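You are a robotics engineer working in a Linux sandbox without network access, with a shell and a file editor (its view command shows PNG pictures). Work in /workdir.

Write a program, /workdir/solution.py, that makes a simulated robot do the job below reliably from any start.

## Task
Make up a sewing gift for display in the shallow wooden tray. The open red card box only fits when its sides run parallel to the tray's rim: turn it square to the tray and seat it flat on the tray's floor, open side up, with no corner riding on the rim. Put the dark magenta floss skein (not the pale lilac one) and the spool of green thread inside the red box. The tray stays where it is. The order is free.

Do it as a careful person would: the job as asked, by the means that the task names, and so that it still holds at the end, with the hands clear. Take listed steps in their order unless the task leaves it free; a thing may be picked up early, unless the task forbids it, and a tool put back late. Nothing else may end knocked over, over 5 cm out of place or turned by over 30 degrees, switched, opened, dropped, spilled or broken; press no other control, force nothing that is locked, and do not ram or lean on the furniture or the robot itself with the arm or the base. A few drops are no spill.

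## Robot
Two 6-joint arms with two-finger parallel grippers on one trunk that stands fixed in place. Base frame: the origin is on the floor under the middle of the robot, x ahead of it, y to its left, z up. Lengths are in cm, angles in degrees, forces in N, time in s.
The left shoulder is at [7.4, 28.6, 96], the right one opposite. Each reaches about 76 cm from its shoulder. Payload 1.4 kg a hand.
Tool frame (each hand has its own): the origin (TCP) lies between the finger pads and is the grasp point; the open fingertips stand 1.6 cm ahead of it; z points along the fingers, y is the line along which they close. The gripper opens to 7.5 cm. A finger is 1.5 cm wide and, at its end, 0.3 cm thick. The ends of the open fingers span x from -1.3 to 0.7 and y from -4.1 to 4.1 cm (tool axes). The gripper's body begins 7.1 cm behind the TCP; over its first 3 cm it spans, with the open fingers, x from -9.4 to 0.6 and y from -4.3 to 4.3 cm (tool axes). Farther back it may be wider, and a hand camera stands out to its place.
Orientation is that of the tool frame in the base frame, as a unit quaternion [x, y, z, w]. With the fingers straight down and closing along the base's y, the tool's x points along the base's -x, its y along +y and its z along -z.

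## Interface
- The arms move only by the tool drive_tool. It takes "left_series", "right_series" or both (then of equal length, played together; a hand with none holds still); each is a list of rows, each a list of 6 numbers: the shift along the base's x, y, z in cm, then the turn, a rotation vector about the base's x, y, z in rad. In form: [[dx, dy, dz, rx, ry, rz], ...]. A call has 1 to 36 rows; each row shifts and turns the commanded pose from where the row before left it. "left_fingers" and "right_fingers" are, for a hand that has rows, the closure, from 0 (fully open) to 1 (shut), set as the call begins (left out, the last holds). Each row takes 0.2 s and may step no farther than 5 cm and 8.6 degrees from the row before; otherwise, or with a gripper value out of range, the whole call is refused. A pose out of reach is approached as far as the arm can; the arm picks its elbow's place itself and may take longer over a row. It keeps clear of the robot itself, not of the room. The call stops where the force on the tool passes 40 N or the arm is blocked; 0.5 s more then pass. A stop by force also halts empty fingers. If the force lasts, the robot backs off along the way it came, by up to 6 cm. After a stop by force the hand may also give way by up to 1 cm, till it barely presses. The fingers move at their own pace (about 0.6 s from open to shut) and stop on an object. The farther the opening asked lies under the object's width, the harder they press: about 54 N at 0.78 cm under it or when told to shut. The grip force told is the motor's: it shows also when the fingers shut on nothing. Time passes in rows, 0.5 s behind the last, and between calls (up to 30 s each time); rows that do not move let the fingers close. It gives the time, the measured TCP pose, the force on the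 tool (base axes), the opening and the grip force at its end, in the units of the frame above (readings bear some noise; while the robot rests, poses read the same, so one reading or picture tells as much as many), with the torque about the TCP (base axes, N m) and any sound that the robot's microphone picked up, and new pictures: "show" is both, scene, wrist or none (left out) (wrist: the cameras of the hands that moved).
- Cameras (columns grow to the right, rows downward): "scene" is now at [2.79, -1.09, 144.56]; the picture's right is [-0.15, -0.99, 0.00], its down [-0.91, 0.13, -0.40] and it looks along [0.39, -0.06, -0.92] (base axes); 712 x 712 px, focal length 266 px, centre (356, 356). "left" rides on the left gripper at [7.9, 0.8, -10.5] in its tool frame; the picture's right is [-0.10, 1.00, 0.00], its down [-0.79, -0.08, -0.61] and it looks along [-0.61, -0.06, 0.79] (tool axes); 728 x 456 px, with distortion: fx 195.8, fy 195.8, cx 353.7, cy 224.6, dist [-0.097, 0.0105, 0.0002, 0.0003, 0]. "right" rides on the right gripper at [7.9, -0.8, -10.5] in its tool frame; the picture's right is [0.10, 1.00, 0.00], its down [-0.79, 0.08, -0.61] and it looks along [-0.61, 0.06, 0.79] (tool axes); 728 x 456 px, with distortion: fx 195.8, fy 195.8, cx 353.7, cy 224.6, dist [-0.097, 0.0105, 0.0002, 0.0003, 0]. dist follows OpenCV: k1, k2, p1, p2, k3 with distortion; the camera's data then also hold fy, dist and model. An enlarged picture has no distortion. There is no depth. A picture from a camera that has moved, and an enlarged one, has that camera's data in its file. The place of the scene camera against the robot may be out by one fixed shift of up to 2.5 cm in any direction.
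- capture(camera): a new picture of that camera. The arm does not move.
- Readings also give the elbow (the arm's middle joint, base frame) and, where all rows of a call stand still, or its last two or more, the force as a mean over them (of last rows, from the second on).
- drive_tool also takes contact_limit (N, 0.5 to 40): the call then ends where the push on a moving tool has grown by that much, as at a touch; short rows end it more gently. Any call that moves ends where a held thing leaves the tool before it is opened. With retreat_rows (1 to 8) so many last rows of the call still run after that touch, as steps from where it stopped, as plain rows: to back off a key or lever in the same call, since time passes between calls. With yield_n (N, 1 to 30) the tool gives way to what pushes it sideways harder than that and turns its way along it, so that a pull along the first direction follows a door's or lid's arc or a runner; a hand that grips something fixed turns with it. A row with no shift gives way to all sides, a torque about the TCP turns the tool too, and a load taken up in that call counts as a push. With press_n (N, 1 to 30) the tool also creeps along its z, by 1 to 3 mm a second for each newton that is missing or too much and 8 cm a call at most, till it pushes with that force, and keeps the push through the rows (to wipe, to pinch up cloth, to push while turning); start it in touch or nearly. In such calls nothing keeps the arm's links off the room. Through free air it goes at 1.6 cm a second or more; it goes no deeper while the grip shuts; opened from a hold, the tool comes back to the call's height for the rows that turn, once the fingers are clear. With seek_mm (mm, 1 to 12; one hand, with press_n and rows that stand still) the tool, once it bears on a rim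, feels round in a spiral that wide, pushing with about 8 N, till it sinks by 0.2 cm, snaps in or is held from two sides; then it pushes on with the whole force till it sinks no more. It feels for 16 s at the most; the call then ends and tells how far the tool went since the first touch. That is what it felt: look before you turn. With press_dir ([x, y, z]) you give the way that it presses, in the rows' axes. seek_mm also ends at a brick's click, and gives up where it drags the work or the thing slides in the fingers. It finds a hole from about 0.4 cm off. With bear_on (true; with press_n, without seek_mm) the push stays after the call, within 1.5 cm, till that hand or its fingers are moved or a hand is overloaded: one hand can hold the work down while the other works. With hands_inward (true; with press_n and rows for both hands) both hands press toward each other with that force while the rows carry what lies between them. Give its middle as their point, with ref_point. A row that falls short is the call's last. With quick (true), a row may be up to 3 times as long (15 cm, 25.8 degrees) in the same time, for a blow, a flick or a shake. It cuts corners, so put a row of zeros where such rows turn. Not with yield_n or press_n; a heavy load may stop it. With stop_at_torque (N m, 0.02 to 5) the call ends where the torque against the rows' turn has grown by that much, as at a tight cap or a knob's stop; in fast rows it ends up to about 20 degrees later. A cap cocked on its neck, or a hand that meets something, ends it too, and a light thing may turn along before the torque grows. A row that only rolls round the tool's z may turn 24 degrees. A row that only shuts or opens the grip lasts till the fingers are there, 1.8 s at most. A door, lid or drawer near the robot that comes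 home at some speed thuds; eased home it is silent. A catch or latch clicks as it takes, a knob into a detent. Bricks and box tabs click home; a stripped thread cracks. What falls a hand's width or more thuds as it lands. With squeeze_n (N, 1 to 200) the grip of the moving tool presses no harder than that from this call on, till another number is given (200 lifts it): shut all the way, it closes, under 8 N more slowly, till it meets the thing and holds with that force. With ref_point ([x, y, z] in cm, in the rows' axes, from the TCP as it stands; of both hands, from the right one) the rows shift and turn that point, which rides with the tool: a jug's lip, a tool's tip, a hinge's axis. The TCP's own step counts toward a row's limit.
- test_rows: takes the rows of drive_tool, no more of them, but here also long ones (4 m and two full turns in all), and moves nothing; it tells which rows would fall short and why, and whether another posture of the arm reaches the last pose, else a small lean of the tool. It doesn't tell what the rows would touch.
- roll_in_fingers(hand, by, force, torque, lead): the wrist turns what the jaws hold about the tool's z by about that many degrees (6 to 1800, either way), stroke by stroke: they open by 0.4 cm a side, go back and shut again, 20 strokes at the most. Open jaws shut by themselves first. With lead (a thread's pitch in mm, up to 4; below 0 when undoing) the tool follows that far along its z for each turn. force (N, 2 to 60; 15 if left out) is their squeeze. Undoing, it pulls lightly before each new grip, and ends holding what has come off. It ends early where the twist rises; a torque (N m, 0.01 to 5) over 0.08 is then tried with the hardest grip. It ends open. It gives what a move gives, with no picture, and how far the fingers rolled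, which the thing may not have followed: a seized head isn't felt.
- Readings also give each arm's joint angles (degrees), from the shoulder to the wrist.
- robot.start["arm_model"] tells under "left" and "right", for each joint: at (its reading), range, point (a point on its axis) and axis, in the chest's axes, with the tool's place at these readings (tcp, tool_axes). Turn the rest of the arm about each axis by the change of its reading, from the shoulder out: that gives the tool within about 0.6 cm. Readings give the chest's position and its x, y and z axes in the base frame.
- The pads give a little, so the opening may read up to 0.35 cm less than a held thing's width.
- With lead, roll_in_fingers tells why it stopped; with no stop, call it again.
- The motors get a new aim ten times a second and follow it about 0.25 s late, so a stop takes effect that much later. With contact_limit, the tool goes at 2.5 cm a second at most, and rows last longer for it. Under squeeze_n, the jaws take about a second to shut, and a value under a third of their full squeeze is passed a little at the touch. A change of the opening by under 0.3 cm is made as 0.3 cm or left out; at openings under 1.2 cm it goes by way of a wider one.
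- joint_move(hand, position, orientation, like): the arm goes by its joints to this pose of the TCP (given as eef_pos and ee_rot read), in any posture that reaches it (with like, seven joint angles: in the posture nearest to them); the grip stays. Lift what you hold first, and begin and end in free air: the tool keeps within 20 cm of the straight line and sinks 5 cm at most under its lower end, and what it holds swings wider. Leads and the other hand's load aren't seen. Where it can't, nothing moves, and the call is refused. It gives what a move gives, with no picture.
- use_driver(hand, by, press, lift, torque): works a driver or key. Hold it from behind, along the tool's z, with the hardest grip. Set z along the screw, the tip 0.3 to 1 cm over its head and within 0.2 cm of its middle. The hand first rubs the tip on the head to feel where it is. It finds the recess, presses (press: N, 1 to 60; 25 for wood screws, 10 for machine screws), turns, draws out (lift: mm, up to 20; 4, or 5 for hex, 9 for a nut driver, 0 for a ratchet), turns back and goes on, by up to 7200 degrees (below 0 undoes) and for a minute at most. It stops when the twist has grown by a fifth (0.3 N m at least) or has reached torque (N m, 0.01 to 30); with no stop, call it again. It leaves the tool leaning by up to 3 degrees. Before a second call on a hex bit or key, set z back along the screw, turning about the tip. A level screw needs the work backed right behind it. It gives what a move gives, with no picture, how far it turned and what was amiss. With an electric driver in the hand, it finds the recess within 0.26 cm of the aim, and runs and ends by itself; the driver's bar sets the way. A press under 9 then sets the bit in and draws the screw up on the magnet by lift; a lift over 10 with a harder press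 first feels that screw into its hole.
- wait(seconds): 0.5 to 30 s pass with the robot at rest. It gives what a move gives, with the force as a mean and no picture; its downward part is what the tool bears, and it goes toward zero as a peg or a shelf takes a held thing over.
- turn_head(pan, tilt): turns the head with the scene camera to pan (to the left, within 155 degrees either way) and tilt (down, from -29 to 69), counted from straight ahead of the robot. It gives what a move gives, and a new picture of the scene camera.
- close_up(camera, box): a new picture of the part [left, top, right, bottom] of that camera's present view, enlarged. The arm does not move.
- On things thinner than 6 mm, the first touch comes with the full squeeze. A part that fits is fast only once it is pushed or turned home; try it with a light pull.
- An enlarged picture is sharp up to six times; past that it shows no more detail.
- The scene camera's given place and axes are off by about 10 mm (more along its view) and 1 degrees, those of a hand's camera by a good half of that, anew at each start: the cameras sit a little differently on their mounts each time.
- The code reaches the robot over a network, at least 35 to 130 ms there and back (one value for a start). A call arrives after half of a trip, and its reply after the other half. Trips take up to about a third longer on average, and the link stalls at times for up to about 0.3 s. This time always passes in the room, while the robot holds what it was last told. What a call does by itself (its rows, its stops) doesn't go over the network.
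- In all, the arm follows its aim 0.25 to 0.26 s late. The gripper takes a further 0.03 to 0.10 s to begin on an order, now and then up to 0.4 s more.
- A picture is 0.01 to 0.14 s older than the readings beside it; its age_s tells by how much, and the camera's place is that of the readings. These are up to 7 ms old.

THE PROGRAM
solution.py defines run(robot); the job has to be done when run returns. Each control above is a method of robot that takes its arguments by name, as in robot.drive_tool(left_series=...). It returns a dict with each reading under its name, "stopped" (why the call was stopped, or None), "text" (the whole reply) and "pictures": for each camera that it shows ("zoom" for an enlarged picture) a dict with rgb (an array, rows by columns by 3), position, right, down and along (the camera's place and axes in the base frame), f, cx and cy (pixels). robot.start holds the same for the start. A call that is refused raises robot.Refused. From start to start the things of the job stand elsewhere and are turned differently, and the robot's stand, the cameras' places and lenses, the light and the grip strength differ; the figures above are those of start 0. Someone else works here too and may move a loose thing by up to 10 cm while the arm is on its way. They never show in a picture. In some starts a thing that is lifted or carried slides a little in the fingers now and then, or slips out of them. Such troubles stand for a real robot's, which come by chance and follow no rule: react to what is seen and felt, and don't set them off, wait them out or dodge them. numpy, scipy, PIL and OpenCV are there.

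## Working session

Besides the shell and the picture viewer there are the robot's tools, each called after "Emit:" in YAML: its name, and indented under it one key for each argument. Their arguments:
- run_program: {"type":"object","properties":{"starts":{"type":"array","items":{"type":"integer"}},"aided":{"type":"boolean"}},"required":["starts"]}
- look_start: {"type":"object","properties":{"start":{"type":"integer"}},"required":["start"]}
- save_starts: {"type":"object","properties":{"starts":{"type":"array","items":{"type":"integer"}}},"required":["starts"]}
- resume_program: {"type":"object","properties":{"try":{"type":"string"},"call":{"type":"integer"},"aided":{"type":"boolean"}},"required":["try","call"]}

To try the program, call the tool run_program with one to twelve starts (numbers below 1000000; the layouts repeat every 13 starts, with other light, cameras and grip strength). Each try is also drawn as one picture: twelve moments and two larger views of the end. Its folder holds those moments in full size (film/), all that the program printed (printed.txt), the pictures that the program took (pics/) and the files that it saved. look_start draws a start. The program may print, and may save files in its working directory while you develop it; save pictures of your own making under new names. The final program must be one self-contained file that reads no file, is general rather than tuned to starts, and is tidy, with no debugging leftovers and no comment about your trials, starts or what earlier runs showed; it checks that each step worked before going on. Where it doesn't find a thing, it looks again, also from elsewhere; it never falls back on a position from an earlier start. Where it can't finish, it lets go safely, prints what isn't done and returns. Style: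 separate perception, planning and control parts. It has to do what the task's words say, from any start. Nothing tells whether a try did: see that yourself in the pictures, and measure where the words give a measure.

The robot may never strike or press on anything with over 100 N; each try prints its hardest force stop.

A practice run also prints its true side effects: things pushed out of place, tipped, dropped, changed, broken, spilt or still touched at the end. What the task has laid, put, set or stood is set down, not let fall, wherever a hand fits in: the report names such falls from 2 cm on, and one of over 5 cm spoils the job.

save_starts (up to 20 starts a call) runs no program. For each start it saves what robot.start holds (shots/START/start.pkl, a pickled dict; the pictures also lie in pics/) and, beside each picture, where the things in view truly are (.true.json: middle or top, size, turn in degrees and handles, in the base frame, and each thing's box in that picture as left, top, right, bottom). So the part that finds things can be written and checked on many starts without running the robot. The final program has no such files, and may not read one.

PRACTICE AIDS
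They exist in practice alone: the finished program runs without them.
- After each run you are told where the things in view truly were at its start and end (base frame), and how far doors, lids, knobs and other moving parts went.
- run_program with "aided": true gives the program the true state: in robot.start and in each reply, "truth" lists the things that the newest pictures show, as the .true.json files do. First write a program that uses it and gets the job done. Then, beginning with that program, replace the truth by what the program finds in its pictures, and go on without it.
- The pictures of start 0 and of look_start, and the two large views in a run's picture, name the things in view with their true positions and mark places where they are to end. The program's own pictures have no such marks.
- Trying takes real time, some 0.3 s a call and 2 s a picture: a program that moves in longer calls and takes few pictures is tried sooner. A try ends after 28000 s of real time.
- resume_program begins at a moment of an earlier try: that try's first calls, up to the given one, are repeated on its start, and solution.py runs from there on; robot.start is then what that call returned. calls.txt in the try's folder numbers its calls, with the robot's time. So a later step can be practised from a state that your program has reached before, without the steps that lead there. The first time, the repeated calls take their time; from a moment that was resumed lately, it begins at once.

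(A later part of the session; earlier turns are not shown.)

Emit:
run_program:
  starts: [1,2,3,4,5,6,7,9]
  aided: true

```text
start 1: the program ran to its end; ended at 321 s after 219 calls; force stops 1, the hardest at 45 N; side effects: none; picture: runs/007_start1/film.png
truly, at the start (base frame, cm): red gift box middle [44.7, -31.4, 77.7], turned 37.0 degrees; floss tray top [44.7, 11.1, 76.3], turned -110.0 degrees; magenta floss skein middle [45.4, 36.4, 76.7], turned 28.0 degrees; red gift box top [44.7, -31.4, 76.1], turned 37.0 degrees; thread spool middle [47.8, -17.9, 78.1], turned 27.0 degrees; floss tray middle [44.7, 11.1, 77.1], turned -110.0 degrees; order card middle [39.5, -77.5, 76.0], turned -93.0 degrees
truly, at the end (base frame, cm): red gift box middle [46.1, 10.6, 78.1], turned 69.0 degrees; floss tray top [45.5, 9.4, 76.3], turned -111.0 degrees; magenta floss skein middle [45.4, 36.4, 76.7], turned 28.0 degrees; red gift box top [46.1, 10.6, 76.5], turned 69.0 degrees; thread spool middle [42.2, 8.0, 78.7], turned 7.0 degrees; order card middle [39.5, -77.5, 76.0], turned -93.0 degrees; floss tray middle [45.5, 9.4, 77.1], turned -111.0 degrees
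truly, parts that move: seed bead organiser lid turns from 0 (shut) to 180 (open) degrees: 180 at the start, 180 to 180 on the way, 180 at the end; cut bead organiser lid turns from 0 (shut) to 180 (open) degrees: 180 at the start, 180 to 180 on the way, 180 at the end; light box power button slides from 0 (shut) to 2 (open) mm: -0 at the start, -0 to -0 on the way, -0 at the end; small hoop thumbscrew turns from 0 (shut) to 1440 (open) degrees: 0 at the start, 0 to 0 on the way, 0 at the end
 [ 0.24 -1.04  5.72 -1.67 -1.39  1.46]
      #203 t299 r d[-0.13  1.02 -1.51] r[ 1.8  1.2 -1.5] -> [42.06  8.9  83.43] F[-3.7 -4.7 -0.2] w2.46 
      #204 t300 r d[-0.04  0.2   0.01] r[0.9 0.3 0.3] -> [41.99  9.24 83.1 ] F[-0.5  0.2  0.1] w2.46 
      #205 t301 r d[ 0.03 -0.14  0.34] r[-0.1  0.   0.1] -> [41.98  9.18 83.13] F[-0.6 -0.4 -0.4] w2.46 
      #206 capture red g[46.1, 10.6, 78.1] y69.0 t0 magen[45.4, 36.4, 76.7] y28.0 t1 threa[42.0, 8.1, 82.6] y11.0 t4 floss[45.5, 9.4, 77.1] y-111.0 t0
   held [ 0.38  0.05 -1.02 -0.19 -4.93  0.42] off [-0.22  0.04  3.89  0.69 -0.33 -0.54]
      #207 t303 r d[ 0.2  -0.03 -2.1 ] r[-0.7  0.4  0.5] -> [42.05  9.27 81.75] F[-5.4 -6.1  0.1] w2.46 
      #208 t304 r d[ 0.13 -0.12 -0.72] r[-0.6 -0.2  0.1] -> [42.2   9.3  81.38] F[0.9 0.3 1.7] w2.46 
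      #209 t305 r d[-0.02 -0.15 -0.35] r[-0.6  0.   0.1] -> [42.09  9.01 80.66] F[-6.1 -7.6  1.7] w2.46 
      #210 t306 r d[ 0.09  0.14 -0.73] r[ 0.3 -0.1 -0.2] -> [42.12  9.05 79.9 ] F[-4.5 -5.   1.4] w2.46 
      #211 t308 r d[ 0.06  0.1  -0.5 ] r[ 0.6 -0.3 -0.3] -> [42.34  9.29 79.3 ] F[2.1 2.  2.1] w2.46 
      #212 t309 r d[-0.16 -0.14 -0.5 ] r[-0.   0.2  0. ] -> [42.33  9.29 79.28] F[4.2 5.9 2.5] w2.46 
      #213 t311 r d[-0.15 -0.14 -0.5 ] r[-0.2  0.5 -0.1] -> [42.3   9.28 79.25] F[1.4 1.3 4.3] w2.46 
   down [ 0.12  0.16  0.02  0.58 -0.46 -0.14]
      #214 t313 r d[0. 0. 0.] r[0. 0. 0.] -> [42.29  9.31 79.31] F[-0.1  0.4  0.1] w4.16 
      #215 t316 r d[0.   0.   8.88] r[ 0. -0. -0.] -> [42.11  8.94 86.88] F[-2.7 -1.5 -1.4] w4.16 
      #216 t321 r d[-12.11 -51.94  11.12] r[ 16.   -8.6 -31.1] -> [ 29.77 -42.93  97.82] F[-2.4  3.4 -2.9] w7.46 
      #217 capture red g[46.1, 10.6, 78.1] y69.0 t0 magen[45.4, 36.4, 76.7] y28.0 t1 threa[42.2, 8.0, 78.7] y7.0 t0 floss[45.5, 9.4, 77.1] y-111.0 t0
      #218 close_up red g[46.1, 10.6, 78.1] y69.0 t0 magen[45.4, 36.4, 76.7] y28.0 t1 threa[42.2, 8.0, 78.7] y7.0 t0 floss[45.5, 9.4, 77.1] y-111.0 t0
      #219 close_up red g[46.1, 10.6, 78.1] y69.0 t0 magen[45.4, 36.4, 76.7] y28.0 t1 threa[42.2, 8.0, 78.7] y7.0 t0 floss[45.5, 9.4, 77.1] y-111.0 t0
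scene 74.82 {'tray': array([44.91, 12.21, 74.82,  0.  ,  0.  , 69.23]), 'box': array([44.89, 12.91, 76.05,  0.33,  0.18, 69.47]), 'skein': array([ 44.55,  39.25,  74.82,   0.  ,   0.  , -16.49]), 'spool': array([40.98, 10.15, 76.2 , -0.14, -0.07, -0.  ])} ['box', 'skein']
Not done: the red box is not seated in the tray.
Not done: the magenta skein is not in the box.
cpu 72.248958149

start 2: the program ran to its end; ended at 185 s after 126 calls; force stops 0; side effects: none; picture: runs/007_start2/film.png
truly, at the start (base frame, cm): red gift box middle [42.1, -22.3, 77.7], turned 30.0 degrees; floss tray top [53.5, 4.0, 76.3], turned -90.0 degrees; magenta floss skein middle [44.7, 36.0, 76.7], turned 45.0 degrees; red gift box top [42.1, -22.3, 76.1], turned 30.0 degrees; thread spool middle [40.2, 5.3, 78.1], turned 19.0 degrees; floss tray middle [53.5, 4.0, 77.1], turned -90.0 degrees; order card middle [39.5, -77.5, 76.0], turned -93.0 degrees
truly, at the end (base frame, cm): red gift box middle [41.9, -21.9, 77.7], turned 29.0 degrees; floss tray top [53.5, 4.0, 76.3], turned -90.0 degrees; magenta floss skein middle [41.5, -21.1, 76.8], turned 35.0 degrees; red gift box top [41.9, -21.9, 76.1], turned 29.0 degrees; thread spool middle [40.2, 5.3, 78.1], turned 19.0 degrees; order card middle [39.5, -77.5, 76.0], turned -93.0 degrees
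truly, parts that move: seed bead organiser lid turns from 0 (shut) to 180 (open) degrees: 180 at the start, 180 to 180 on the way, 180 at the end; cut bead organiser lid turns from 0 (shut) to 180 (open) degrees: 180 at the start, 180 to 180 on the way, 180 at the end; lint roller drum turns from 0 (shut) to 360 (open) degrees: -0 at the start, -0 to -0 on the way, -0 at the end
t0
      #114 t174 r d[-10.9  -48.41  11.81] r[  4.7 -11.9  -3.6] -> [ 29.7  -42.57  97.53] F[-1.1  3.5 -2.7] w7.50 
TROUBLE with the spool: the spool does not show where it was.
      #115 capture red g[41.9, -21.9, 77.7] y29.0 t0 magen[41.5, -21.1, 76.8] y35.0 t1 threa[40.2, 5.3, 78.1] y19.0 t0
      #116 close_up red g[41.9, -21.9, 77.7] y29.0 t0 magen[41.5, -21.1, 76.8] y35.0 t1 threa[40.2, 5.3, 78.1] y19.0 t0
      #117 close_up red g[41.9, -21.9, 77.7] y29.0 t0 magen[41.5, -21.1, 76.8] y35.0 t1 threa[40.2, 5.3, 78.1] y19.0 t0
      #118 close_up red g[41.9, -21.9, 77.7] y29.0 t0 magen[41.5, -21.1, 76.8] y35.0 t1 threa[40.2, 5.3, 78.1] y19.0 t0
scene 76.11 {'tray': array([53.02,  3.03, 76.11,  0.  ,  0.  , 89.89]), 'box': array([ 41.05, -23.03,  76.59,   0.11,   0.08,  29.09]), 'skein': array([ 41.77, -22.49,  76.11,   0.  ,   0.  , 171.56]), 'spool': array([39.63,  4.25, 76.1 , -0.14, -0.1 ,  0.  ])} ['box', 'spool']
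      #119 capture red g[41.9, -21.9, 77.7] y29.0 t0 magen[41.5, -21.1, 76.8] y35.0 t1 threa[40.2, 5.3, 78.1] y19.0 t0
right errors [-1.32 -1.71  0.89] [ 3.5   1.85 -3.44]
plan spool 0.0002881129869781573 [ -0.31  -0.31   2.55 -61.68 148.9   10.88]
      #120 t180 r d[ 10.94  48.23 -11.78] r[-5.  11.9  3.5] -> [41.05  5.11 86.16] F[-3.5 -4.4 -0.5] w6.00 
      #121 capture red g[41.9, -21.9, 77.7] y29.0 t0 magen[41.5, -21.1, 76.8] y35.0 t1 threa[40.2, 5.3, 78.1] y19.0 t0 floss[53.5, 4.0, 77.1] y-90.0 t0
      #122 t184 r d[-11.05 -48.11  11.84] r[  5.  -12.   -3.8] -> [ 29.7  -42.59  97.63] F[-0.2  3.9 -1. ] w7.50 
TROUBLE with the spool: the spool is no longer where it was.
      #123 capture red g[41.9, -21.9, 77.7] y29.0 t0 magen[41.5, -21.1, 76.8] y35.0 t1 threa[40.2, 5.3, 78.1] y19.0 t0
      #124 close_up red g[41.9, -21.9, 77.7] y29.0 t0 magen[41.5, -21.1, 76.8] y35.0 t1 threa[40.2, 5.3, 78.1] y19.0 t0
      #125 close_up red g[41.9, -21.9, 77.7] y29.0 t0 magen[41.5, -21.1, 76.8] y35.0 t1 threa[40.2, 5.3, 78.1] y19.0 t0
      #126 close_up red g[41.9, -21.9, 77.7] y29.0 t0 magen[41.5, -21.1, 76.8] y35.0 t1 threa[40.2, 5.3, 78.1] y19.0 t0
scene 76.11 {'tray': array([53.01,  3.03, 76.11,  0.  ,  0.  , 89.91]), 'box': array([ 41.04, -23.03,  76.59,   0.1 ,   0.08,  29.09]), 'skein': array([ 41.76, -22.49,  76.11,   0.  ,   0.  , 171.54]), 'spool': array([39.63,  4.25, 76.1 , -0.15, -0.1 ,  0.  ])} ['box', 'spool']
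Not done: the red box is not seated in the tray.
Not done: the spool of green thread is not in the box.
cpu 32.032564148

start 3: the program ran to its end; ended at 206 s after 138 calls; force stops 0; side effects: none; picture: runs/007_start3/film.png
truly, at the start (base frame, cm): red gift box middle [48.7, -31.4, 77.7], turned 99.0 degrees; floss tray top [58.5, -1.0, 76.3], turned -90.0 degrees; magenta floss skein middle [57.9, 26.4, 76.7], turned -160.0 degrees; red gift box top [48.7, -31.4, 76.1], turned 99.0 degrees; thread spool middle [50.7, -16.5, 78.1], turned 141.0 degrees; floss tray middle [58.5, -1.0, 77.1], turned -90.0 degrees
truly, at the end (base frame, cm): red gift box middle [57.6, -1.2, 78.1], turned 87.0 degrees; floss tray top [57.7, -1.2, 76.3], turned -93.0 degrees; magenta floss skein middle [57.3, -1.0, 77.2], turned 171.0 degrees; red gift box top [57.6, -1.2, 76.5], turned 87.0 degrees; thread spool middle [54.5, -4.5, 78.7], turned 137.0 degrees
truly, parts that move: seed bead organiser lid turns from 0 (shut) to 180 (open) degrees: 180 at the start, 180 to 180 on the way, 180 at the end; cut bead organiser lid turns from 0 (shut) to 180 (open) degrees: 180 at the start, 180 to 180 on the way, 180 at the end; light box power button slides from 0 (shut) to 2 (open) mm: -0 at the start, -0 to -0 on the way, -0 at the end; small hoop thumbscrew turns from 0 (shut) to 1440 (open) degrees: 0 at the start, 0 to 0 on the way, 0 at the end; lint roller drum turns from 0 (shut) to 360 (open) degrees: -0 at the start, -0 to -0 on the way, -0 at the end
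12 -6.41  0.05] off [-0.2  -0.6   6.14  2.19 -0.03 -0.58]
      #121 t181 r d[ 0.24  0.69 -1.93] r[-2.2  0.2  0.6] -> [54.37 -4.1  83.97] F[-4.3 -2.5 -0.5] w2.60 
      #122 capture red g[57.6, -1.2, 78.1] y87.0 t0 magen[57.3, -1.0, 77.2] y171.0 t1 threa[54.7, -4.3, 82.9] y137.0 t6 floss[57.7, -1.2, 77.1] y-93.0 t0
   held [ 0.38  0.06  0.05 -0.13 -6.27  0.16] off [-0.06  0.14  4.16 -0.08  0.68 -0.02]
      #123 t183 r d[ 0.01 -0.15 -2.37] r[ 0.  -0.7  0. ] -> [54.16 -4.32 80.66] F[ 7.   4.1 -0.1] w2.60 
      #124 t184 r d[0.22 0.07 0.94] r[ 0.5 -0.8  0.1] -> [54.34 -4.23 81.33] F[10.3  4.7 -0.2] w2.60 
      #125 t186 r d[ 0.04 -0.02  0.27] r[ 0.1 -0.1  0.2] -> [54.37 -4.32 81.52] F[ 6.5  4.1 -1.5] w2.60 
      #126 t187 r d[ 0.01  0.07 -1.02] r[ 0.2 -0.3  0.1] -> [54.39 -4.19 80.73] F[-2.5 -1.8  0.5] w2.60 
      #127 t189 r d[-0.01 -0.06 -0.5 ] r[-0.2  0.3 -0.1] -> [54.5  -4.16 80.81] F[2.5 1.2 0.5] w2.60 
      #128 t190 r d[-0.12 -0.09 -0.5 ] r[-0.2  0.6 -0.1] -> [54.51 -4.14 80.79] F[-0.4  0.3  0.5] w2.60 
      #129 t192 r d[-0.13 -0.11 -0.5 ] r[-0.2  0.6 -0.1] -> [54.41 -4.31 80.36] F[-7.9 -3.3  0.4] w2.60 
      #130 t193 r d[-0.03  0.06 -0.5 ] r[-0.  0.  0.] -> [54.55 -4.25 80.22] F[0.5 1.3 0.7] w2.60 
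      #131 t194 r d[-0.17  0.   -0.5 ] r[-0.2  0.3  0.1] -> [54.43 -4.26 79.84] F[-0.7 -0.2  1.9] w2.60 
      #132 t196 r d[-0.05  0.01 -0.5 ] r[-0.   0.1  0. ] -> [54.39 -4.16 79.82] F[1.8 1.6 4.2] w2.60 
   down [ 0.01  0.09  0.02  0.   -0.02  0.08]
      #133 t198 r d[0. 0. 0.] r[0. 0. 0.] -> [54.43 -4.21 79.87] F[ 1.3  0.1 -0.2] w4.21 
      #134 t201 r d[0.   0.   8.57] r[ 0. -0. -0.] -> [54.18 -4.4  87.66] F[-4.2 -1.6  1.5] w4.21 
      #135 t205 r d[-24.18 -38.6   10.34] r[ 10.3 -12.9  13.4] -> [ 29.43 -42.87  96.88] F[-1.2  2.7 -1.9] w7.49 
      #136 capture red g[57.6, -1.2, 78.1] y87.0 t0 magen[57.3, -1.0, 77.2] y171.0 t1 threa[54.5, -4.5, 78.7] y137.0 t0
      #137 close_up red g[57.6, -1.2, 78.1] y87.0 t0 magen[57.3, -1.0, 77.2] y171.0 t1 threa[54.5, -4.5, 78.7] y137.0 t0
      #138 close_up red g[57.6, -1.2, 78.1] y87.0 t0 magen[57.3, -1.0, 77.2] y171.0 t1 threa[54.5, -4.5, 78.7] y137.0 t0
scene 76.41 {'tray': array([57.04, -1.92, 76.41,  0.  ,  0.  , 86.12]), 'box': array([56.73, -1.94, 76.91,  0.16,  0.16, 85.83]), 'skein': array([ 57.75,  -2.31,  76.41,   0.  ,   0.  , -55.12]), 'spool': array([53.72, -5.06, 77.05, -0.04, -0.34,  0.  ])} []
Done: the box is seated in the tray, with the skein and the spool in it.
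cpu 15.383583062

start 4: the program ran to its end; ended at 198 s after 130 calls; force stops 0; side effects: none; picture: runs/007_start4/film.png
truly, at the start (base frame, cm): red gift box middle [47.6, -22.4, 77.7], turned 40.0 degrees; floss tray top [55.8, 3.6, 76.3], turned 1.0 degrees; magenta floss skein middle [47.7, 29.4, 76.7], turned -112.0 degrees; red gift box top [47.6, -22.4, 76.1], turned 40.0 degrees; thread spool middle [40.7, 6.0, 78.1], turned -21.0 degrees; order card middle [44.5, -72.5, 76.0], turned -93.0 degrees; floss tray middle [55.8, 3.6, 77.1], turned 1.0 degrees
truly, at the end (base frame, cm): red gift box middle [56.5, 4.0, 78.1], turned -180.0 degrees; floss tray top [55.8, 3.6, 76.3], turned 0.0 degrees; magenta floss skein middle [56.4, 4.0, 77.2], turned -93.0 degrees; red gift box top [56.5, 4.0, 76.5], turned -180.0 degrees; thread spool middle [40.7, 6.0, 78.1], turned -21.0 degrees; order card middle [44.5, -72.5, 76.0], turned -93.0 degrees
truly, parts that move: spray bottle trigger turns from 0 (shut) to 20 (open) degrees: -0 at the start, -0 to -0 on the way, -0 at the end; seed bead organiser lid turns from 0 (shut) to 180 (open) degrees: 180 at the start, 180 to 180 on the way, 180 at the end; cut bead organiser lid turns from 0 (shut) to 180 (open) degrees: 180 at the start, 180 to 180 on the way, 180 at the end
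22779806708 [ -0.31   0.31   2.55  61.68 148.9  -10.88]
      #118 t184 l d[ 10.82 -35.34 -11.76] r[11.7  9.3 -7.7] -> [40.83  7.61 86.22] F[-2.3  2.7 -0.7] w6.00 
      #119 capture red g[56.5, 4.0, 78.1] y-180.0 t0 magen[56.4, 4.0, 77.2] y-93.0 t1 threa[40.7, 6.0, 78.1] y-21.0 t0 floss[55.8, 3.6, 77.1] y0.0 t0
      #120 t188 l d[-10.83  35.39  11.78] r[-11.5  -9.1   7.9] -> [29.87 42.94 97.75] F[-1.6 -1.  -0.6] w7.50 
TROUBLE with the spool: the spool does not show where it was.
      #121 capture red g[56.5, 4.0, 78.1] y-180.0 t0 magen[56.4, 4.0, 77.2] y-93.0 t1 threa[40.7, 6.0, 78.1] y-21.0 t0
      #122 close_up red g[56.5, 4.0, 78.1] y-180.0 t0 magen[56.4, 4.0, 77.2] y-93.0 t1 threa[40.7, 6.0, 78.1] y-21.0 t0
      #123 close_up red g[56.5, 4.0, 78.1] y-180.0 t0 magen[56.4, 4.0, 77.2] y-93.0 t1 threa[40.7, 6.0, 78.1] y-21.0 t0
scene 76.03 {'tray': array([57.64,  3.33, 76.03,  0.  ,  0.  ,  0.45]), 'box': array([58.23,  3.73, 76.5 ,  0.02,  0.19,  0.5 ]), 'skein': array([  59.12,    4.37,   76.03,   -0.  ,   -0.  , -137.  ]), 'spool': array([42.5 ,  5.76, 76.01, -0.06, -0.48,  0.  ])} ['spool']
      #124 capture red g[56.5, 4.0, 78.1] y-180.0 t0 magen[56.4, 4.0, 77.2] y-93.0 t1 threa[40.7, 6.0, 78.1] y-21.0 t0
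left errors [ 1.44 -1.51  0.46] [ 0.81 -1.32 -3.06]
plan spool 0.0011523393321593188 [ -0.31   0.31   2.55  61.68 148.9  -10.88]
      #125 t193 l d[ 10.86 -35.35 -11.66] r[11.4  9.1 -7.8] -> [40.92  7.71 86.33] F[-4.6  3.7 -0.4] w6.00 
      #126 capture red g[56.5, 4.0, 78.1] y-180.0 t0 magen[56.4, 4.0, 77.2] y-93.0 t1 threa[40.7, 6.0, 78.1] y-21.0 t0 floss[55.8, 3.6, 77.1] y0.0 t0
      #127 t197 l d[-10.92  35.29  11.67] r[-11.7  -9.4   7.8] -> [29.77 42.87 97.7 ] F[-0.2 -1.1 -1.6] w7.50 
TROUBLE with the spool: the spool does not show where it was.
      #128 capture red g[56.5, 4.0, 78.1] y-180.0 t0 magen[56.4, 4.0, 77.2] y-93.0 t1 threa[40.7, 6.0, 78.1] y-21.0 t0
      #129 close_up red g[56.5, 4.0, 78.1] y-180.0 t0 magen[56.4, 4.0, 77.2] y-93.0 t1 threa[40.7, 6.0, 78.1] y-21.0 t0
      #130 close_up red g[56.5, 4.0, 78.1] y-180.0 t0 magen[56.4, 4.0, 77.2] y-93.0 t1 threa[40.7, 6.0, 78.1] y-21.0 t0
scene 76.05 {'tray': array([57.61,  3.32, 76.05,  0.  ,  0.  ,  0.46]), 'box': array([58.21,  3.72, 76.52, -0.02,  0.12,  0.49]), 'skein': array([  59.09,    4.35,   76.05,   -0.  ,   -0.  , -137.01]), 'spool': array([42.49,  5.76, 76.03, -0.09, -0.48,  0.  ])} ['spool']
Not done: the spool of green thread is not in the box.
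cpu 24.541922604

start 5: the program ran to its end; ended at 178 s after 133 calls; force stops 0; side effects: none; picture: runs/007_start5/film.png
truly, at the start (base frame, cm): red gift box middle [47.0, -30.6, 77.7], turned 23.0 degrees; floss tray top [52.8, 4.2, 76.3], turned -92.0 degrees; magenta floss skein middle [54.0, 36.7, 76.7], turned 58.0 degrees; red gift box top [47.0, -30.6, 76.1], turned 23.0 degrees; thread spool middle [36.3, -17.2, 78.1], turned 79.0 degrees; floss tray middle [52.8, 4.2, 77.1], turned -92.0 degrees; order card middle [39.5, -77.5, 76.0], turned -93.0 degrees; brown gift box lid middle [52.5, -78.0, 79.0], turned -90.0 degrees
truly, at the end (base frame, cm): red gift box middle [52.6, 4.5, 78.1], turned 88.0 degrees; floss tray top [52.7, 4.2, 76.3], turned -92.0 degrees; magenta floss skein middle [54.0, 36.7, 76.7], turned 58.0 degrees; red gift box top [52.6, 4.5, 76.5], turned 88.0 degrees; thread spool middle [49.5, 0.6, 78.7], turned 78.0 degrees; order card middle [39.5, -77.5, 76.0], turned -93.0 degrees
truly, parts that move: seed bead organiser lid turns from 0 (shut) to 180 (open) degrees: 180 at the start, 180 to 180 on the way, 180 at the end; cut bead organiser lid turns from 0 (shut) to 180 (open) degrees: 180 at the start, 180 to 180 on the way, 180 at the end
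.5, 78.1] y88.0 t0 magen[54.0, 36.7, 76.7] y58.0 t1 threa[50.7, 0.2, 83.7] y79.0 t6 floss[52.7, 4.2, 77.1] y-92.0 t0
   held [-0.08 -0.02 -0.06  0.65 -3.61 -0.4 ] off [ 1.09 -0.45  4.89  0.19  0.49  0.24]
      #117 t153 r d[-1.09  0.52 -0.69] r[-0.2 -0.5 -0.2] -> [48.98  0.57 82.7 ] F[ 5.   3.8 -0.6] w2.58 
      #118 t154 r d[0.21 0.13 1.16] r[ 1.  -1.3  0.1] -> [49.16  0.7  83.73] F[ 0.2  0.2 -0.9] w2.58 
      #119 capture red g[52.7, 4.5, 78.1] y88.0 t0 magen[54.0, 36.7, 76.7] y58.0 t1 threa[49.5, 0.7, 82.8] y78.0 t6 floss[52.7, 4.2, 77.1] y-92.0 t0
   held [-0.03  0.01 -0.16  0.57 -4.21 -0.37] off [-0.1  -0.03  4.05  0.38 -0.18 -0.05]
      #120 t157 r d[ 0.1   0.04 -2.25] r[-0.4  0.2  0. ] -> [49.64  1.1  83.31] F[0.7 0.7 1.2] w2.58 
      #121 t158 r d[-0.38 -0.36 -1.83] r[-1.2  1.4  0.1] -> [49.24  0.7  81.21] F[-2.2 -2.   0.3] w2.58 
      #122 t160 r d[0.02 0.04 0.27] r[ 0.1 -0.1  0.1] -> [49.12  0.69 81.2 ] F[-5.7 -4.1 -0.5] w2.58 
      #123 t161 r d[ 0.14  0.05 -0.82] r[ 0.3 -0.2  0.1] -> [49.41  0.82 80.94] F[0.4 0.2 2.5] w2.58 
      #124 t162 r d[-0.15 -0.08 -0.5 ] r[-0.1  0.3 -0. ] -> [49.25  0.72 80.3 ] F[ 0.7 -0.1  2.1] w2.58 
      #125 t164 r d[ 0.01  0.02 -0.5 ] r[ 0.   0.1 -0. ] -> [49.19  0.69 79.68] F[-6.5 -5.  -0.3] w2.58 
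      #126 t165 r d[ 0.07  0.05 -0.5 ] r[ 0.2 -0.2 -0.1] -> [49.42  0.8  79.68] F[-2.3 -1.6  1.7] w2.58 
      #127 t167 r d[-0.16 -0.06 -0.5 ] r[-0.1  0.3 -0. ] -> [49.41  0.85 79.63] F[3.3 2.3 5.1] w2.58 
   down [ 0.16  0.13 -0.05  0.21 -0.41  0.05]
      #128 t169 r d[0. 0. 0.] r[0. 0. 0.] -> [49.46  0.81 79.68] F[ 0.1 -0.1  0. ] w4.20 
      #129 t172 r d[0.   0.   8.99] r[-0. -0. -0.] -> [48.92  0.44 86.22] F[-1.2 -0.3 -2.3] w4.20 
      #130 t177 r d[-18.92 -43.44  11.78] r[ 11.1 -11.3  -3.6] -> [ 29.91 -42.75  98.76] F[-0.3 -0.8  0.3] w7.50 
      #131 capture red g[52.6, 4.5, 78.1] y88.0 t0 magen[54.0, 36.7, 76.7] y58.0 t1 threa[49.5, 0.6, 78.7] y78.0 t0
      #132 close_up red g[52.6, 4.5, 78.1] y88.0 t0 magen[54.0, 36.7, 76.7] y58.0 t1 threa[49.5, 0.6, 78.7] y78.0 t0
      #133 close_up red g[52.6, 4.5, 78.1] y88.0 t0 magen[54.0, 36.7, 76.7] y58.0 t1 threa[49.5, 0.6, 78.7] y78.0 t0
scene 76.21 {'tray': array([52.62,  2.24, 76.21,  0.  ,  0.  , 86.83]), 'box': array([52.48,  2.56, 76.72,  0.07,  0.08, 86.87]), 'skein': array([54.53, 34.87, 76.21,  0.  ,  0.  , 12.73]), 'spool': array([49.3 , -1.29, 76.85,  0.01, -0.22,  0.  ])} ['skein']
Not done: the magenta skein is not in the box.
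cpu 20.240067244

start 6: the program ran to its end; ended at 237 s after 151 calls; force stops 0; side effects: none; picture: runs/007_start6/film.png
truly, at the start (base frame, cm): red gift box middle [50.6, -24.5, 77.7], turned -74.0 degrees; floss tray top [43.4, 10.5, 76.3], turned -35.0 degrees; magenta floss skein middle [55.5, 37.2, 76.7], turned -4.0 degrees; red gift box top [50.6, -24.5, 76.1], turned -74.0 degrees; thread spool middle [43.3, -5.5, 78.1], turned 4.0 degrees; floss tray middle [43.4, 10.5, 77.1], turned -35.0 degrees; order card middle [39.5, -77.5, 76.0], turned -93.0 degrees; brown gift box lid middle [52.5, -78.0, 79.0], turned -90.0 degrees
truly, at the end (base frame, cm): red gift box middle [43.1, 9.3, 78.1], turned -35.0 degrees; floss tray top [42.7, 9.6, 76.3], turned -35.0 degrees; magenta floss skein middle [55.5, 37.2, 76.7], turned -4.0 degrees; red gift box top [43.1, 9.3, 76.5], turned -35.0 degrees; thread spool middle [44.6, 4.6, 78.7], turned 0.0 degrees; order card middle [39.5, -77.5, 76.0], turned -93.0 degrees; floss tray middle [42.7, 9.6, 77.1], turned -35.0 degrees
truly, parts that move: seed bead organiser lid turns from 0 (shut) to 180 (open) degrees: 180 at the start, 180 to 180 on the way, 180 at the end; cut bead organiser lid turns from 0 (shut) to 180 (open) degrees: 180 at the start, 180 to 180 on the way, 180 at the end; spray bottle trigger turns from 0 (shut) to 20 (open) degrees: -0 at the start, -0 to -0 on the way, -0 at the end
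     #134 close_up red g[43.1, 9.3, 78.1] y-35.0 t0 magen[55.5, 37.2, 76.7] y-4.0 t1 threa[44.6, 4.6, 78.7] y0.0 t0 floss[42.7, 9.6, 77.1] y-35.0 t0
      #135 t208 l d[-6.07 12.18  0.36] r[-0.3 -0.3 -0.5] -> [24.19 54.77 98.23] F[-1.3 -4.6 -1.3] w7.50 
      #136 t210 r d[ -5.83 -12.3   -0.54] r[ 0.1  0.1 -0.1] -> [ 24.29 -54.79  98.13] F[-0.5  4.3 -1.5] w7.50 
      #137 turn_head red g[43.1, 9.3, 78.1] y-35.0 t0 magen[55.5, 37.2, 76.7] y-4.0 t1 threa[44.6, 4.6, 78.7] y0.0 t0
      #138 capture red g[43.1, 9.3, 78.1] y-35.0 t0 magen[55.5, 37.2, 76.7] y-4.0 t1 threa[44.6, 4.6, 78.7] y0.0 t0
      #139 close_up red g[43.1, 9.3, 78.1] y-35.0 t0 magen[55.5, 37.2, 76.7] y-4.0 t1 threa[44.6, 4.6, 78.7] y0.0 t0
      #140 close_up red g[43.1, 9.3, 78.1] y-35.0 t0 magen[55.5, 37.2, 76.7] y-4.0 t1 threa[44.6, 4.6, 78.7] y0.0 t0
      #141 turn_head red g[43.1, 9.3, 78.1] y-35.0 t0 magen[55.5, 37.2, 76.7] y-4.0 t1 threa[44.6, 4.6, 78.7] y0.0 t0
      #142 t215 l d[  5.81 -11.77  -0.23] r[0.4 0.5 0.2] -> [29.78 43.47 97.97] F[1.3 2.7 1.3] w7.50 
      #143 t217 r d[ 5.71 11.79 -0.13] r[-0.7  0.7  0.1] -> [ 29.82 -43.34  97.98] F[ 1.7 -2.4  0.5] w7.50 
      #144 t220 l d[ 14.22 -29.47   4.03] r[ 5.1 13.4 40.2] -> [ 43.97  14.02 102.  ] F[-4.9  2.  -2.7] w7.50 
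      #145 capture red g[43.1, 9.3, 78.1] y-35.0 t0 magen[55.5, 37.2, 76.7] y-4.0 t1 threa[44.6, 4.6, 78.7] y0.0 t0 floss[42.7, 9.6, 77.1] y-35.0 t0
      #146 close_up red g[43.1, 9.3, 78.1] y-35.0 t0 magen[55.5, 37.2, 76.7] y-4.0 t1 threa[44.6, 4.6, 78.7] y0.0 t0 floss[42.7, 9.6, 77.1] y-35.0 t0
      #147 t226 l d[-13.97  28.98  -4.  ] r[ -5.2 -13.6 -39.7] -> [29.95 42.76 97.92] F[-1.6 -3.4 -2.9] w7.50 
      #148 t230 r d[14.18 29.34  4.02] r[ -5.4  13.7 -40.4] -> [ 43.82 -13.95 102.23] F[-4.1 -3.3 -2.9] w7.50 
      #149 capture red g[43.1, 9.3, 78.1] y-35.0 t0 magen[55.5, 37.2, 76.7] y-4.0 t1 threa[44.6, 4.6, 78.7] y0.0 t0 floss[42.7, 9.6, 77.1] y-35.0 t0
      #150 close_up red g[43.1, 9.3, 78.1] y-35.0 t0 magen[55.5, 37.2, 76.7] y-4.0 t1 threa[44.6, 4.6, 78.7] y0.0 t0 floss[42.7, 9.6, 77.1] y-35.0 t0
      #151 t237 r d[-13.82 -29.05  -4.23] r[  5.1 -13.8  39.8] -> [ 30.13 -42.93  97.78] F[-1.3  2.4 -1.9] w7.50 
scene 77.75 {'tray': array([ 42.82,  11.05,  77.75,   0.  ,   0.  , -35.27]), 'box': array([ 43.06,  10.65,  78.48,  -0.08,  -0.09, -34.31]), 'spool': array([44.53,  5.94, 78.62, -0.12, -0.14, -0.  ])} ['skein']
Not done: the magenta skein is not in the box; it was not found.
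cpu 38.530960942

start 7: the program ran to its end; ended at 185 s after 128 calls; force stops 0; side effects: none; picture: runs/007_start7/film.png
truly, at the start (base frame, cm): red gift box middle [44.9, -33.3, 77.7], turned -31.0 degrees; floss tray top [53.5, -1.0, 76.3], turned -90.0 degrees; magenta floss skein middle [49.7, 28.7, 76.7], turned 170.0 degrees; red gift box top [44.9, -33.3, 76.1], turned -31.0 degrees; thread spool middle [37.4, -7.2, 78.1], turned -128.0 degrees; floss tray middle [53.5, -1.0, 77.1], turned -90.0 degrees; order card middle [39.5, -82.5, 76.0], turned -93.0 degrees
truly, at the end (base frame, cm): red gift box middle [53.6, -0.6, 78.1], turned -90.0 degrees; floss tray top [53.5, -1.0, 76.3], turned -90.0 degrees; magenta floss skein middle [54.1, -0.7, 77.2], turned 174.0 degrees; red gift box top [53.6, -0.6, 76.5], turned -90.0 degrees; thread spool middle [51.1, -4.2, 78.7], turned -128.0 degrees
truly, parts that move: lint roller drum turns from 0 (shut) to 360 (open) degrees: -0 at the start, -0 to -0 on the way, -0 at the end; cut bead organiser lid turns from 0 (shut) to 180 (open) degrees: 180 at the start, 180 to 180 on the way, 180 at the end; seed bead organiser lid turns from 0 (shut) to 180 (open) degrees: 180 at the start, 180 to 180 on the way, 180 at the end; light box power button slides from 0 (shut) to 2 (open) mm: -0 at the start, -0 to -0 on the way, -0 at the end; small hoop thumbscrew turns from 0 (shut) to 1440 (open) degrees: 0 at the start, 0 to 0 on the way, 0 at the end
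1 threa[51.1, -3.3, 84.9] y-128.0 t4 floss[53.5, -1.0, 77.1] y-90.0 t0
   held [-0.5   0.02 -0.21 -0.38 -2.38  0.14] off [ 0.15  0.85  6.14  0.63 -1.66 -0.9 ]
      #112 t163 r d[-0.09 -0.83 -1.92] r[-0.6  1.7  0.9] -> [50.62 -4.97 83.52] F[-4.6 -1.8 -0.7] w2.55 
      #113 capture red g[53.5, -0.6, 78.1] y-90.0 t0 magen[54.0, -0.7, 77.2] y173.0 t1 threa[51.1, -4.2, 83.1] y-128.0 t5 floss[53.5, -1.0, 77.1] y-90.0 t0
   held [-0.41 -0.   -0.32 -0.55 -3.18  0.2 ] off [ 0.05 -0.22  4.38  0.2  -0.95 -0.1 ]
      #114 t165 r d[-0.01  0.23 -2.56] r[-0.2  0.9  0.1] -> [50.46 -4.96 80.65] F[-5.9 -2.9 -0.7] w2.55 
      #115 t166 r d[0.15 0.22 0.31] r[ 0.4 -0.7 -0. ] -> [50.68 -4.71 80.71] F[-6.1 -3.1 -1.4] w2.55 
      #116 t168 r d[-0.07 -0.03  0.25] r[ 0.  -0.1 -0.2] -> [50.64 -4.75 80.74] F[-2.2 -1.1 -1.4] w2.55 
      #117 t169 r d[-0.03  0.01 -0.88] r[ 0.1 -0.2 -0.2] -> [50.68 -4.74 80.08] F[4.1 1.7 0.1] w2.55 
      #118 t170 r d[-0.07 -0.   -0.5 ] r[-0.2  0.3  0.1] -> [50.55 -4.74 79.69] F[2.2 0.3 1. ] w2.55 
      #119 t172 r d[ 0.06 -0.   -0.5 ] r[-0.1  0.2  0.1] -> [50.57 -4.78 79.54] F[-4.  -2.4  1.3] w2.55 
      #120 t173 r d[ 0.04  0.04 -0.5 ] r[-0.   0.   0.1] -> [50.64 -4.67 79.25] F[-4.9 -2.5  0.6] w2.55 
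      #121 t174 r d[-0.03 -0.07 -0.5 ] r[-0.   0.   0.1] -> [50.72 -4.61 79.21] F[0.9 0.  2.6] w2.55 
      #122 t176 r d[-0.11 -0.13 -0.5 ] r[-0.1  0.2 -0. ] -> [50.74 -4.68 79.17] F[-9.8 -4.3  3.6] w2.55 
   down [ 0.15  0.07  0.02  0.33 -0.38 -0.07]
      #123 t178 r d[0. 0. 0.] r[0. 0. 0.] -> [50.75 -4.66 79.26] F[0.7 0.  1.5] w4.14 
      #124 t181 r d[0.   0.   9.12] r[0. 0. 0.] -> [50.4  -4.99 85.71] F[-0.1 -0.4 -1.1] w4.14 
      #125 t185 r d[-20.4  -38.01  12.29] r[ 12.1 -15.6  -5.3] -> [ 30.02 -42.7   98.89] F[-0.4  2.7 -1.7] w7.45 
      #126 capture red g[53.6, -0.6, 78.1] y-90.0 t0 magen[54.1, -0.7, 77.2] y174.0 t1 threa[51.1, -4.2, 78.7] y-128.0 t0
      #127 close_up red g[53.6, -0.6, 78.1] y-90.0 t0 magen[54.1, -0.7, 77.2] y174.0 t1 threa[51.1, -4.2, 78.7] y-128.0 t0
      #128 close_up red g[53.6, -0.6, 78.1] y-90.0 t0 magen[54.1, -0.7, 77.2] y174.0 t1 threa[51.1, -4.2, 78.7] y-128.0 t0
scene 76.02 {'tray': array([54.65, -3.27, 76.02,  0.  ,  0.  , 89.64]), 'box': array([54.59, -2.87, 76.52,  0.06,  0.04, 89.5 ]), 'skein': array([ 55.9 ,  -2.85,  76.02,   0.  ,   0.  , 128.4 ]), 'spool': array([52.19, -6.5 , 76.65, -0.16, -0.18, -0.  ])} []
Done: the box is seated in the tray, with the skein and the spool in it.
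cpu 15.20643053

start 9: the program ran to its end; ended at 181 s after 110 calls; force stops 0; side effects: none; picture: runs/007_start9/film.png
truly, at the start (base frame, cm): red gift box middle [53.5, -33.2, 77.7], turned -159.0 degrees; floss tray top [51.5, 3.3, 76.3], turned -150.0 degrees; magenta floss skein middle [65.7, 29.7, 76.7], turned 69.0 degrees; red gift box top [53.5, -33.2, 76.1], turned -159.0 degrees; thread spool middle [54.7, -14.0, 78.1], turned 36.0 degrees; floss tray middle [51.5, 3.3, 77.1], turned -150.0 degrees
truly, at the end (base frame, cm): red gift box middle [52.0, 2.9, 78.1], turned -150.0 degrees; floss tray top [51.6, 3.1, 76.3], turned -150.0 degrees; magenta floss skein middle [65.7, 29.7, 76.7], turned 69.0 degrees; red gift box top [52.0, 2.9, 76.5], turned -150.0 degrees; thread spool middle [54.7, -14.0, 78.1], turned 36.0 degrees
truly, parts that move: seed bead organiser lid turns from 0 (shut) to 180 (open) degrees: 180 at the start, 180 to 180 on the way, 180 at the end; cut bead organiser lid turns from 0 (shut) to 180 (open) degrees: 180 at the start, 180 to 180 on the way, 180 at the end; light box power button slides from 0 (shut) to 2 (open) mm: -0 at the start, -0 to -0 on the way, -0 at the end; small hoop thumbscrew turns from 0 (shut) to 1440 (open) degrees: 0 at the start, 0 to 0 on the way, 0 at the end; lint roller drum turns from 0 (shut) to 360 (open) degrees: -0 at the start, -0 to -0 on the way, -0 at the end
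.0, 2.9, 78.1] y-150.0 t0 magen[65.7, 29.7, 76.7] y69.0 t1 threa[54.7, -14.0, 78.1] y36.0 t0
      #92 close_up red g[52.0, 2.9, 78.1] y-150.0 t0 magen[65.7, 29.7, 76.7] y69.0 t1 threa[54.7, -14.0, 78.1] y36.0 t0
      #93 close_up red g[52.0, 2.9, 78.1] y-150.0 t0 magen[65.7, 29.7, 76.7] y69.0 t1 threa[54.7, -14.0, 78.1] y36.0 t0
      #94 t152 l d[-5.88 12.19  0.94] r[-0.2 -1.2 -0.1] -> [24.13 54.84 98.38] F[-0.8 -5.  -1.6] w7.50 
      #95 t154 r d[ -5.92 -12.23  -0.57] r[-0.2 -0.7 -0.3] -> [ 24.21 -54.74  98.33] F[-0.3  1.8 -0.3] w7.46 
      #96 turn_head red g[52.0, 2.9, 78.1] y-150.0 t0 magen[65.7, 29.7, 76.7] y69.0 t1 threa[54.7, -14.0, 78.1] y36.0 t0
      #97 capture red g[52.0, 2.9, 78.1] y-150.0 t0 magen[65.7, 29.7, 76.7] y69.0 t1 threa[54.7, -14.0, 78.1] y36.0 t0
      #98 close_up red g[52.0, 2.9, 78.1] y-150.0 t0 magen[65.7, 29.7, 76.7] y69.0 t1 threa[54.7, -14.0, 78.1] y36.0 t0
      #99 close_up red g[52.0, 2.9, 78.1] y-150.0 t0 magen[65.7, 29.7, 76.7] y69.0 t1 threa[54.7, -14.0, 78.1] y36.0 t0
      #100 turn_head red g[52.0, 2.9, 78.1] y-150.0 t0 magen[65.7, 29.7, 76.7] y69.0 t1 threa[54.7, -14.0, 78.1] y36.0 t0
      #101 t159 l d[  5.87 -11.84  -0.38] r[-0.5  0.9 -0.3] -> [30.33 43.11 98.06] F[1.2 2.7 1.5] w7.50 
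      #102 t161 r d[ 5.79 11.74 -0.33] r[-0.4  0.5 -0.2] -> [ 29.88 -43.26  97.75] F[ 1.2 -2.8  0.3] w7.46 
      #103 t164 l d[ 13.67 -29.11   3.94] r[ 5.6 14.  40. ] -> [ 43.82  14.03 102.2 ] F[-3.6  3.  -3.4] w7.50 
      #104 capture red g[52.0, 2.9, 78.1] y-150.0 t0 magen[65.7, 29.7, 76.7] y69.0 t1 threa[54.7, -14.0, 78.1] y36.0 t0 floss[51.6, 3.1, 77.1] y-150.0 t0
      #105 close_up red g[52.0, 2.9, 78.1] y-150.0 t0 magen[65.7, 29.7, 76.7] y69.0 t1 threa[54.7, -14.0, 78.1] y36.0 t0 floss[51.6, 3.1, 77.1] y-150.0 t0
      #106 t171 l d[-13.82  28.97  -4.2 ] r[ -5.1 -13.9 -39.6] -> [29.89 42.98 97.58] F[-0.5 -3.8 -1.1] w7.50 
      #107 t174 r d[14.12 29.26  4.25] r[ -5.6  13.9 -39.7] -> [ 43.94 -14.3  102.21] F[-5.  -2.7 -2.5] w7.46 
      #108 capture red g[52.0, 2.9, 78.1] y-150.0 t0 magen[65.7, 29.7, 76.7] y69.0 t1 threa[54.7, -14.0, 78.1] y36.0 t0 floss[51.6, 3.1, 77.1] y-150.0 t0
      #109 close_up red g[52.0, 2.9, 78.1] y-150.0 t0 magen[65.7, 29.7, 76.7] y69.0 t1 threa[54.7, -14.0, 78.1] y36.0 t0 floss[51.6, 3.1, 77.1] y-150.0 t0
      #110 t180 r d[-13.94 -28.7   -4.21] r[  4.9 -13.8  39.5] -> [ 29.72 -42.51  97.71] F[-1.2  4.1 -1.8] w7.46 
Not done: the red box or the wooden tray was not found.
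cpu 35.172392505
```

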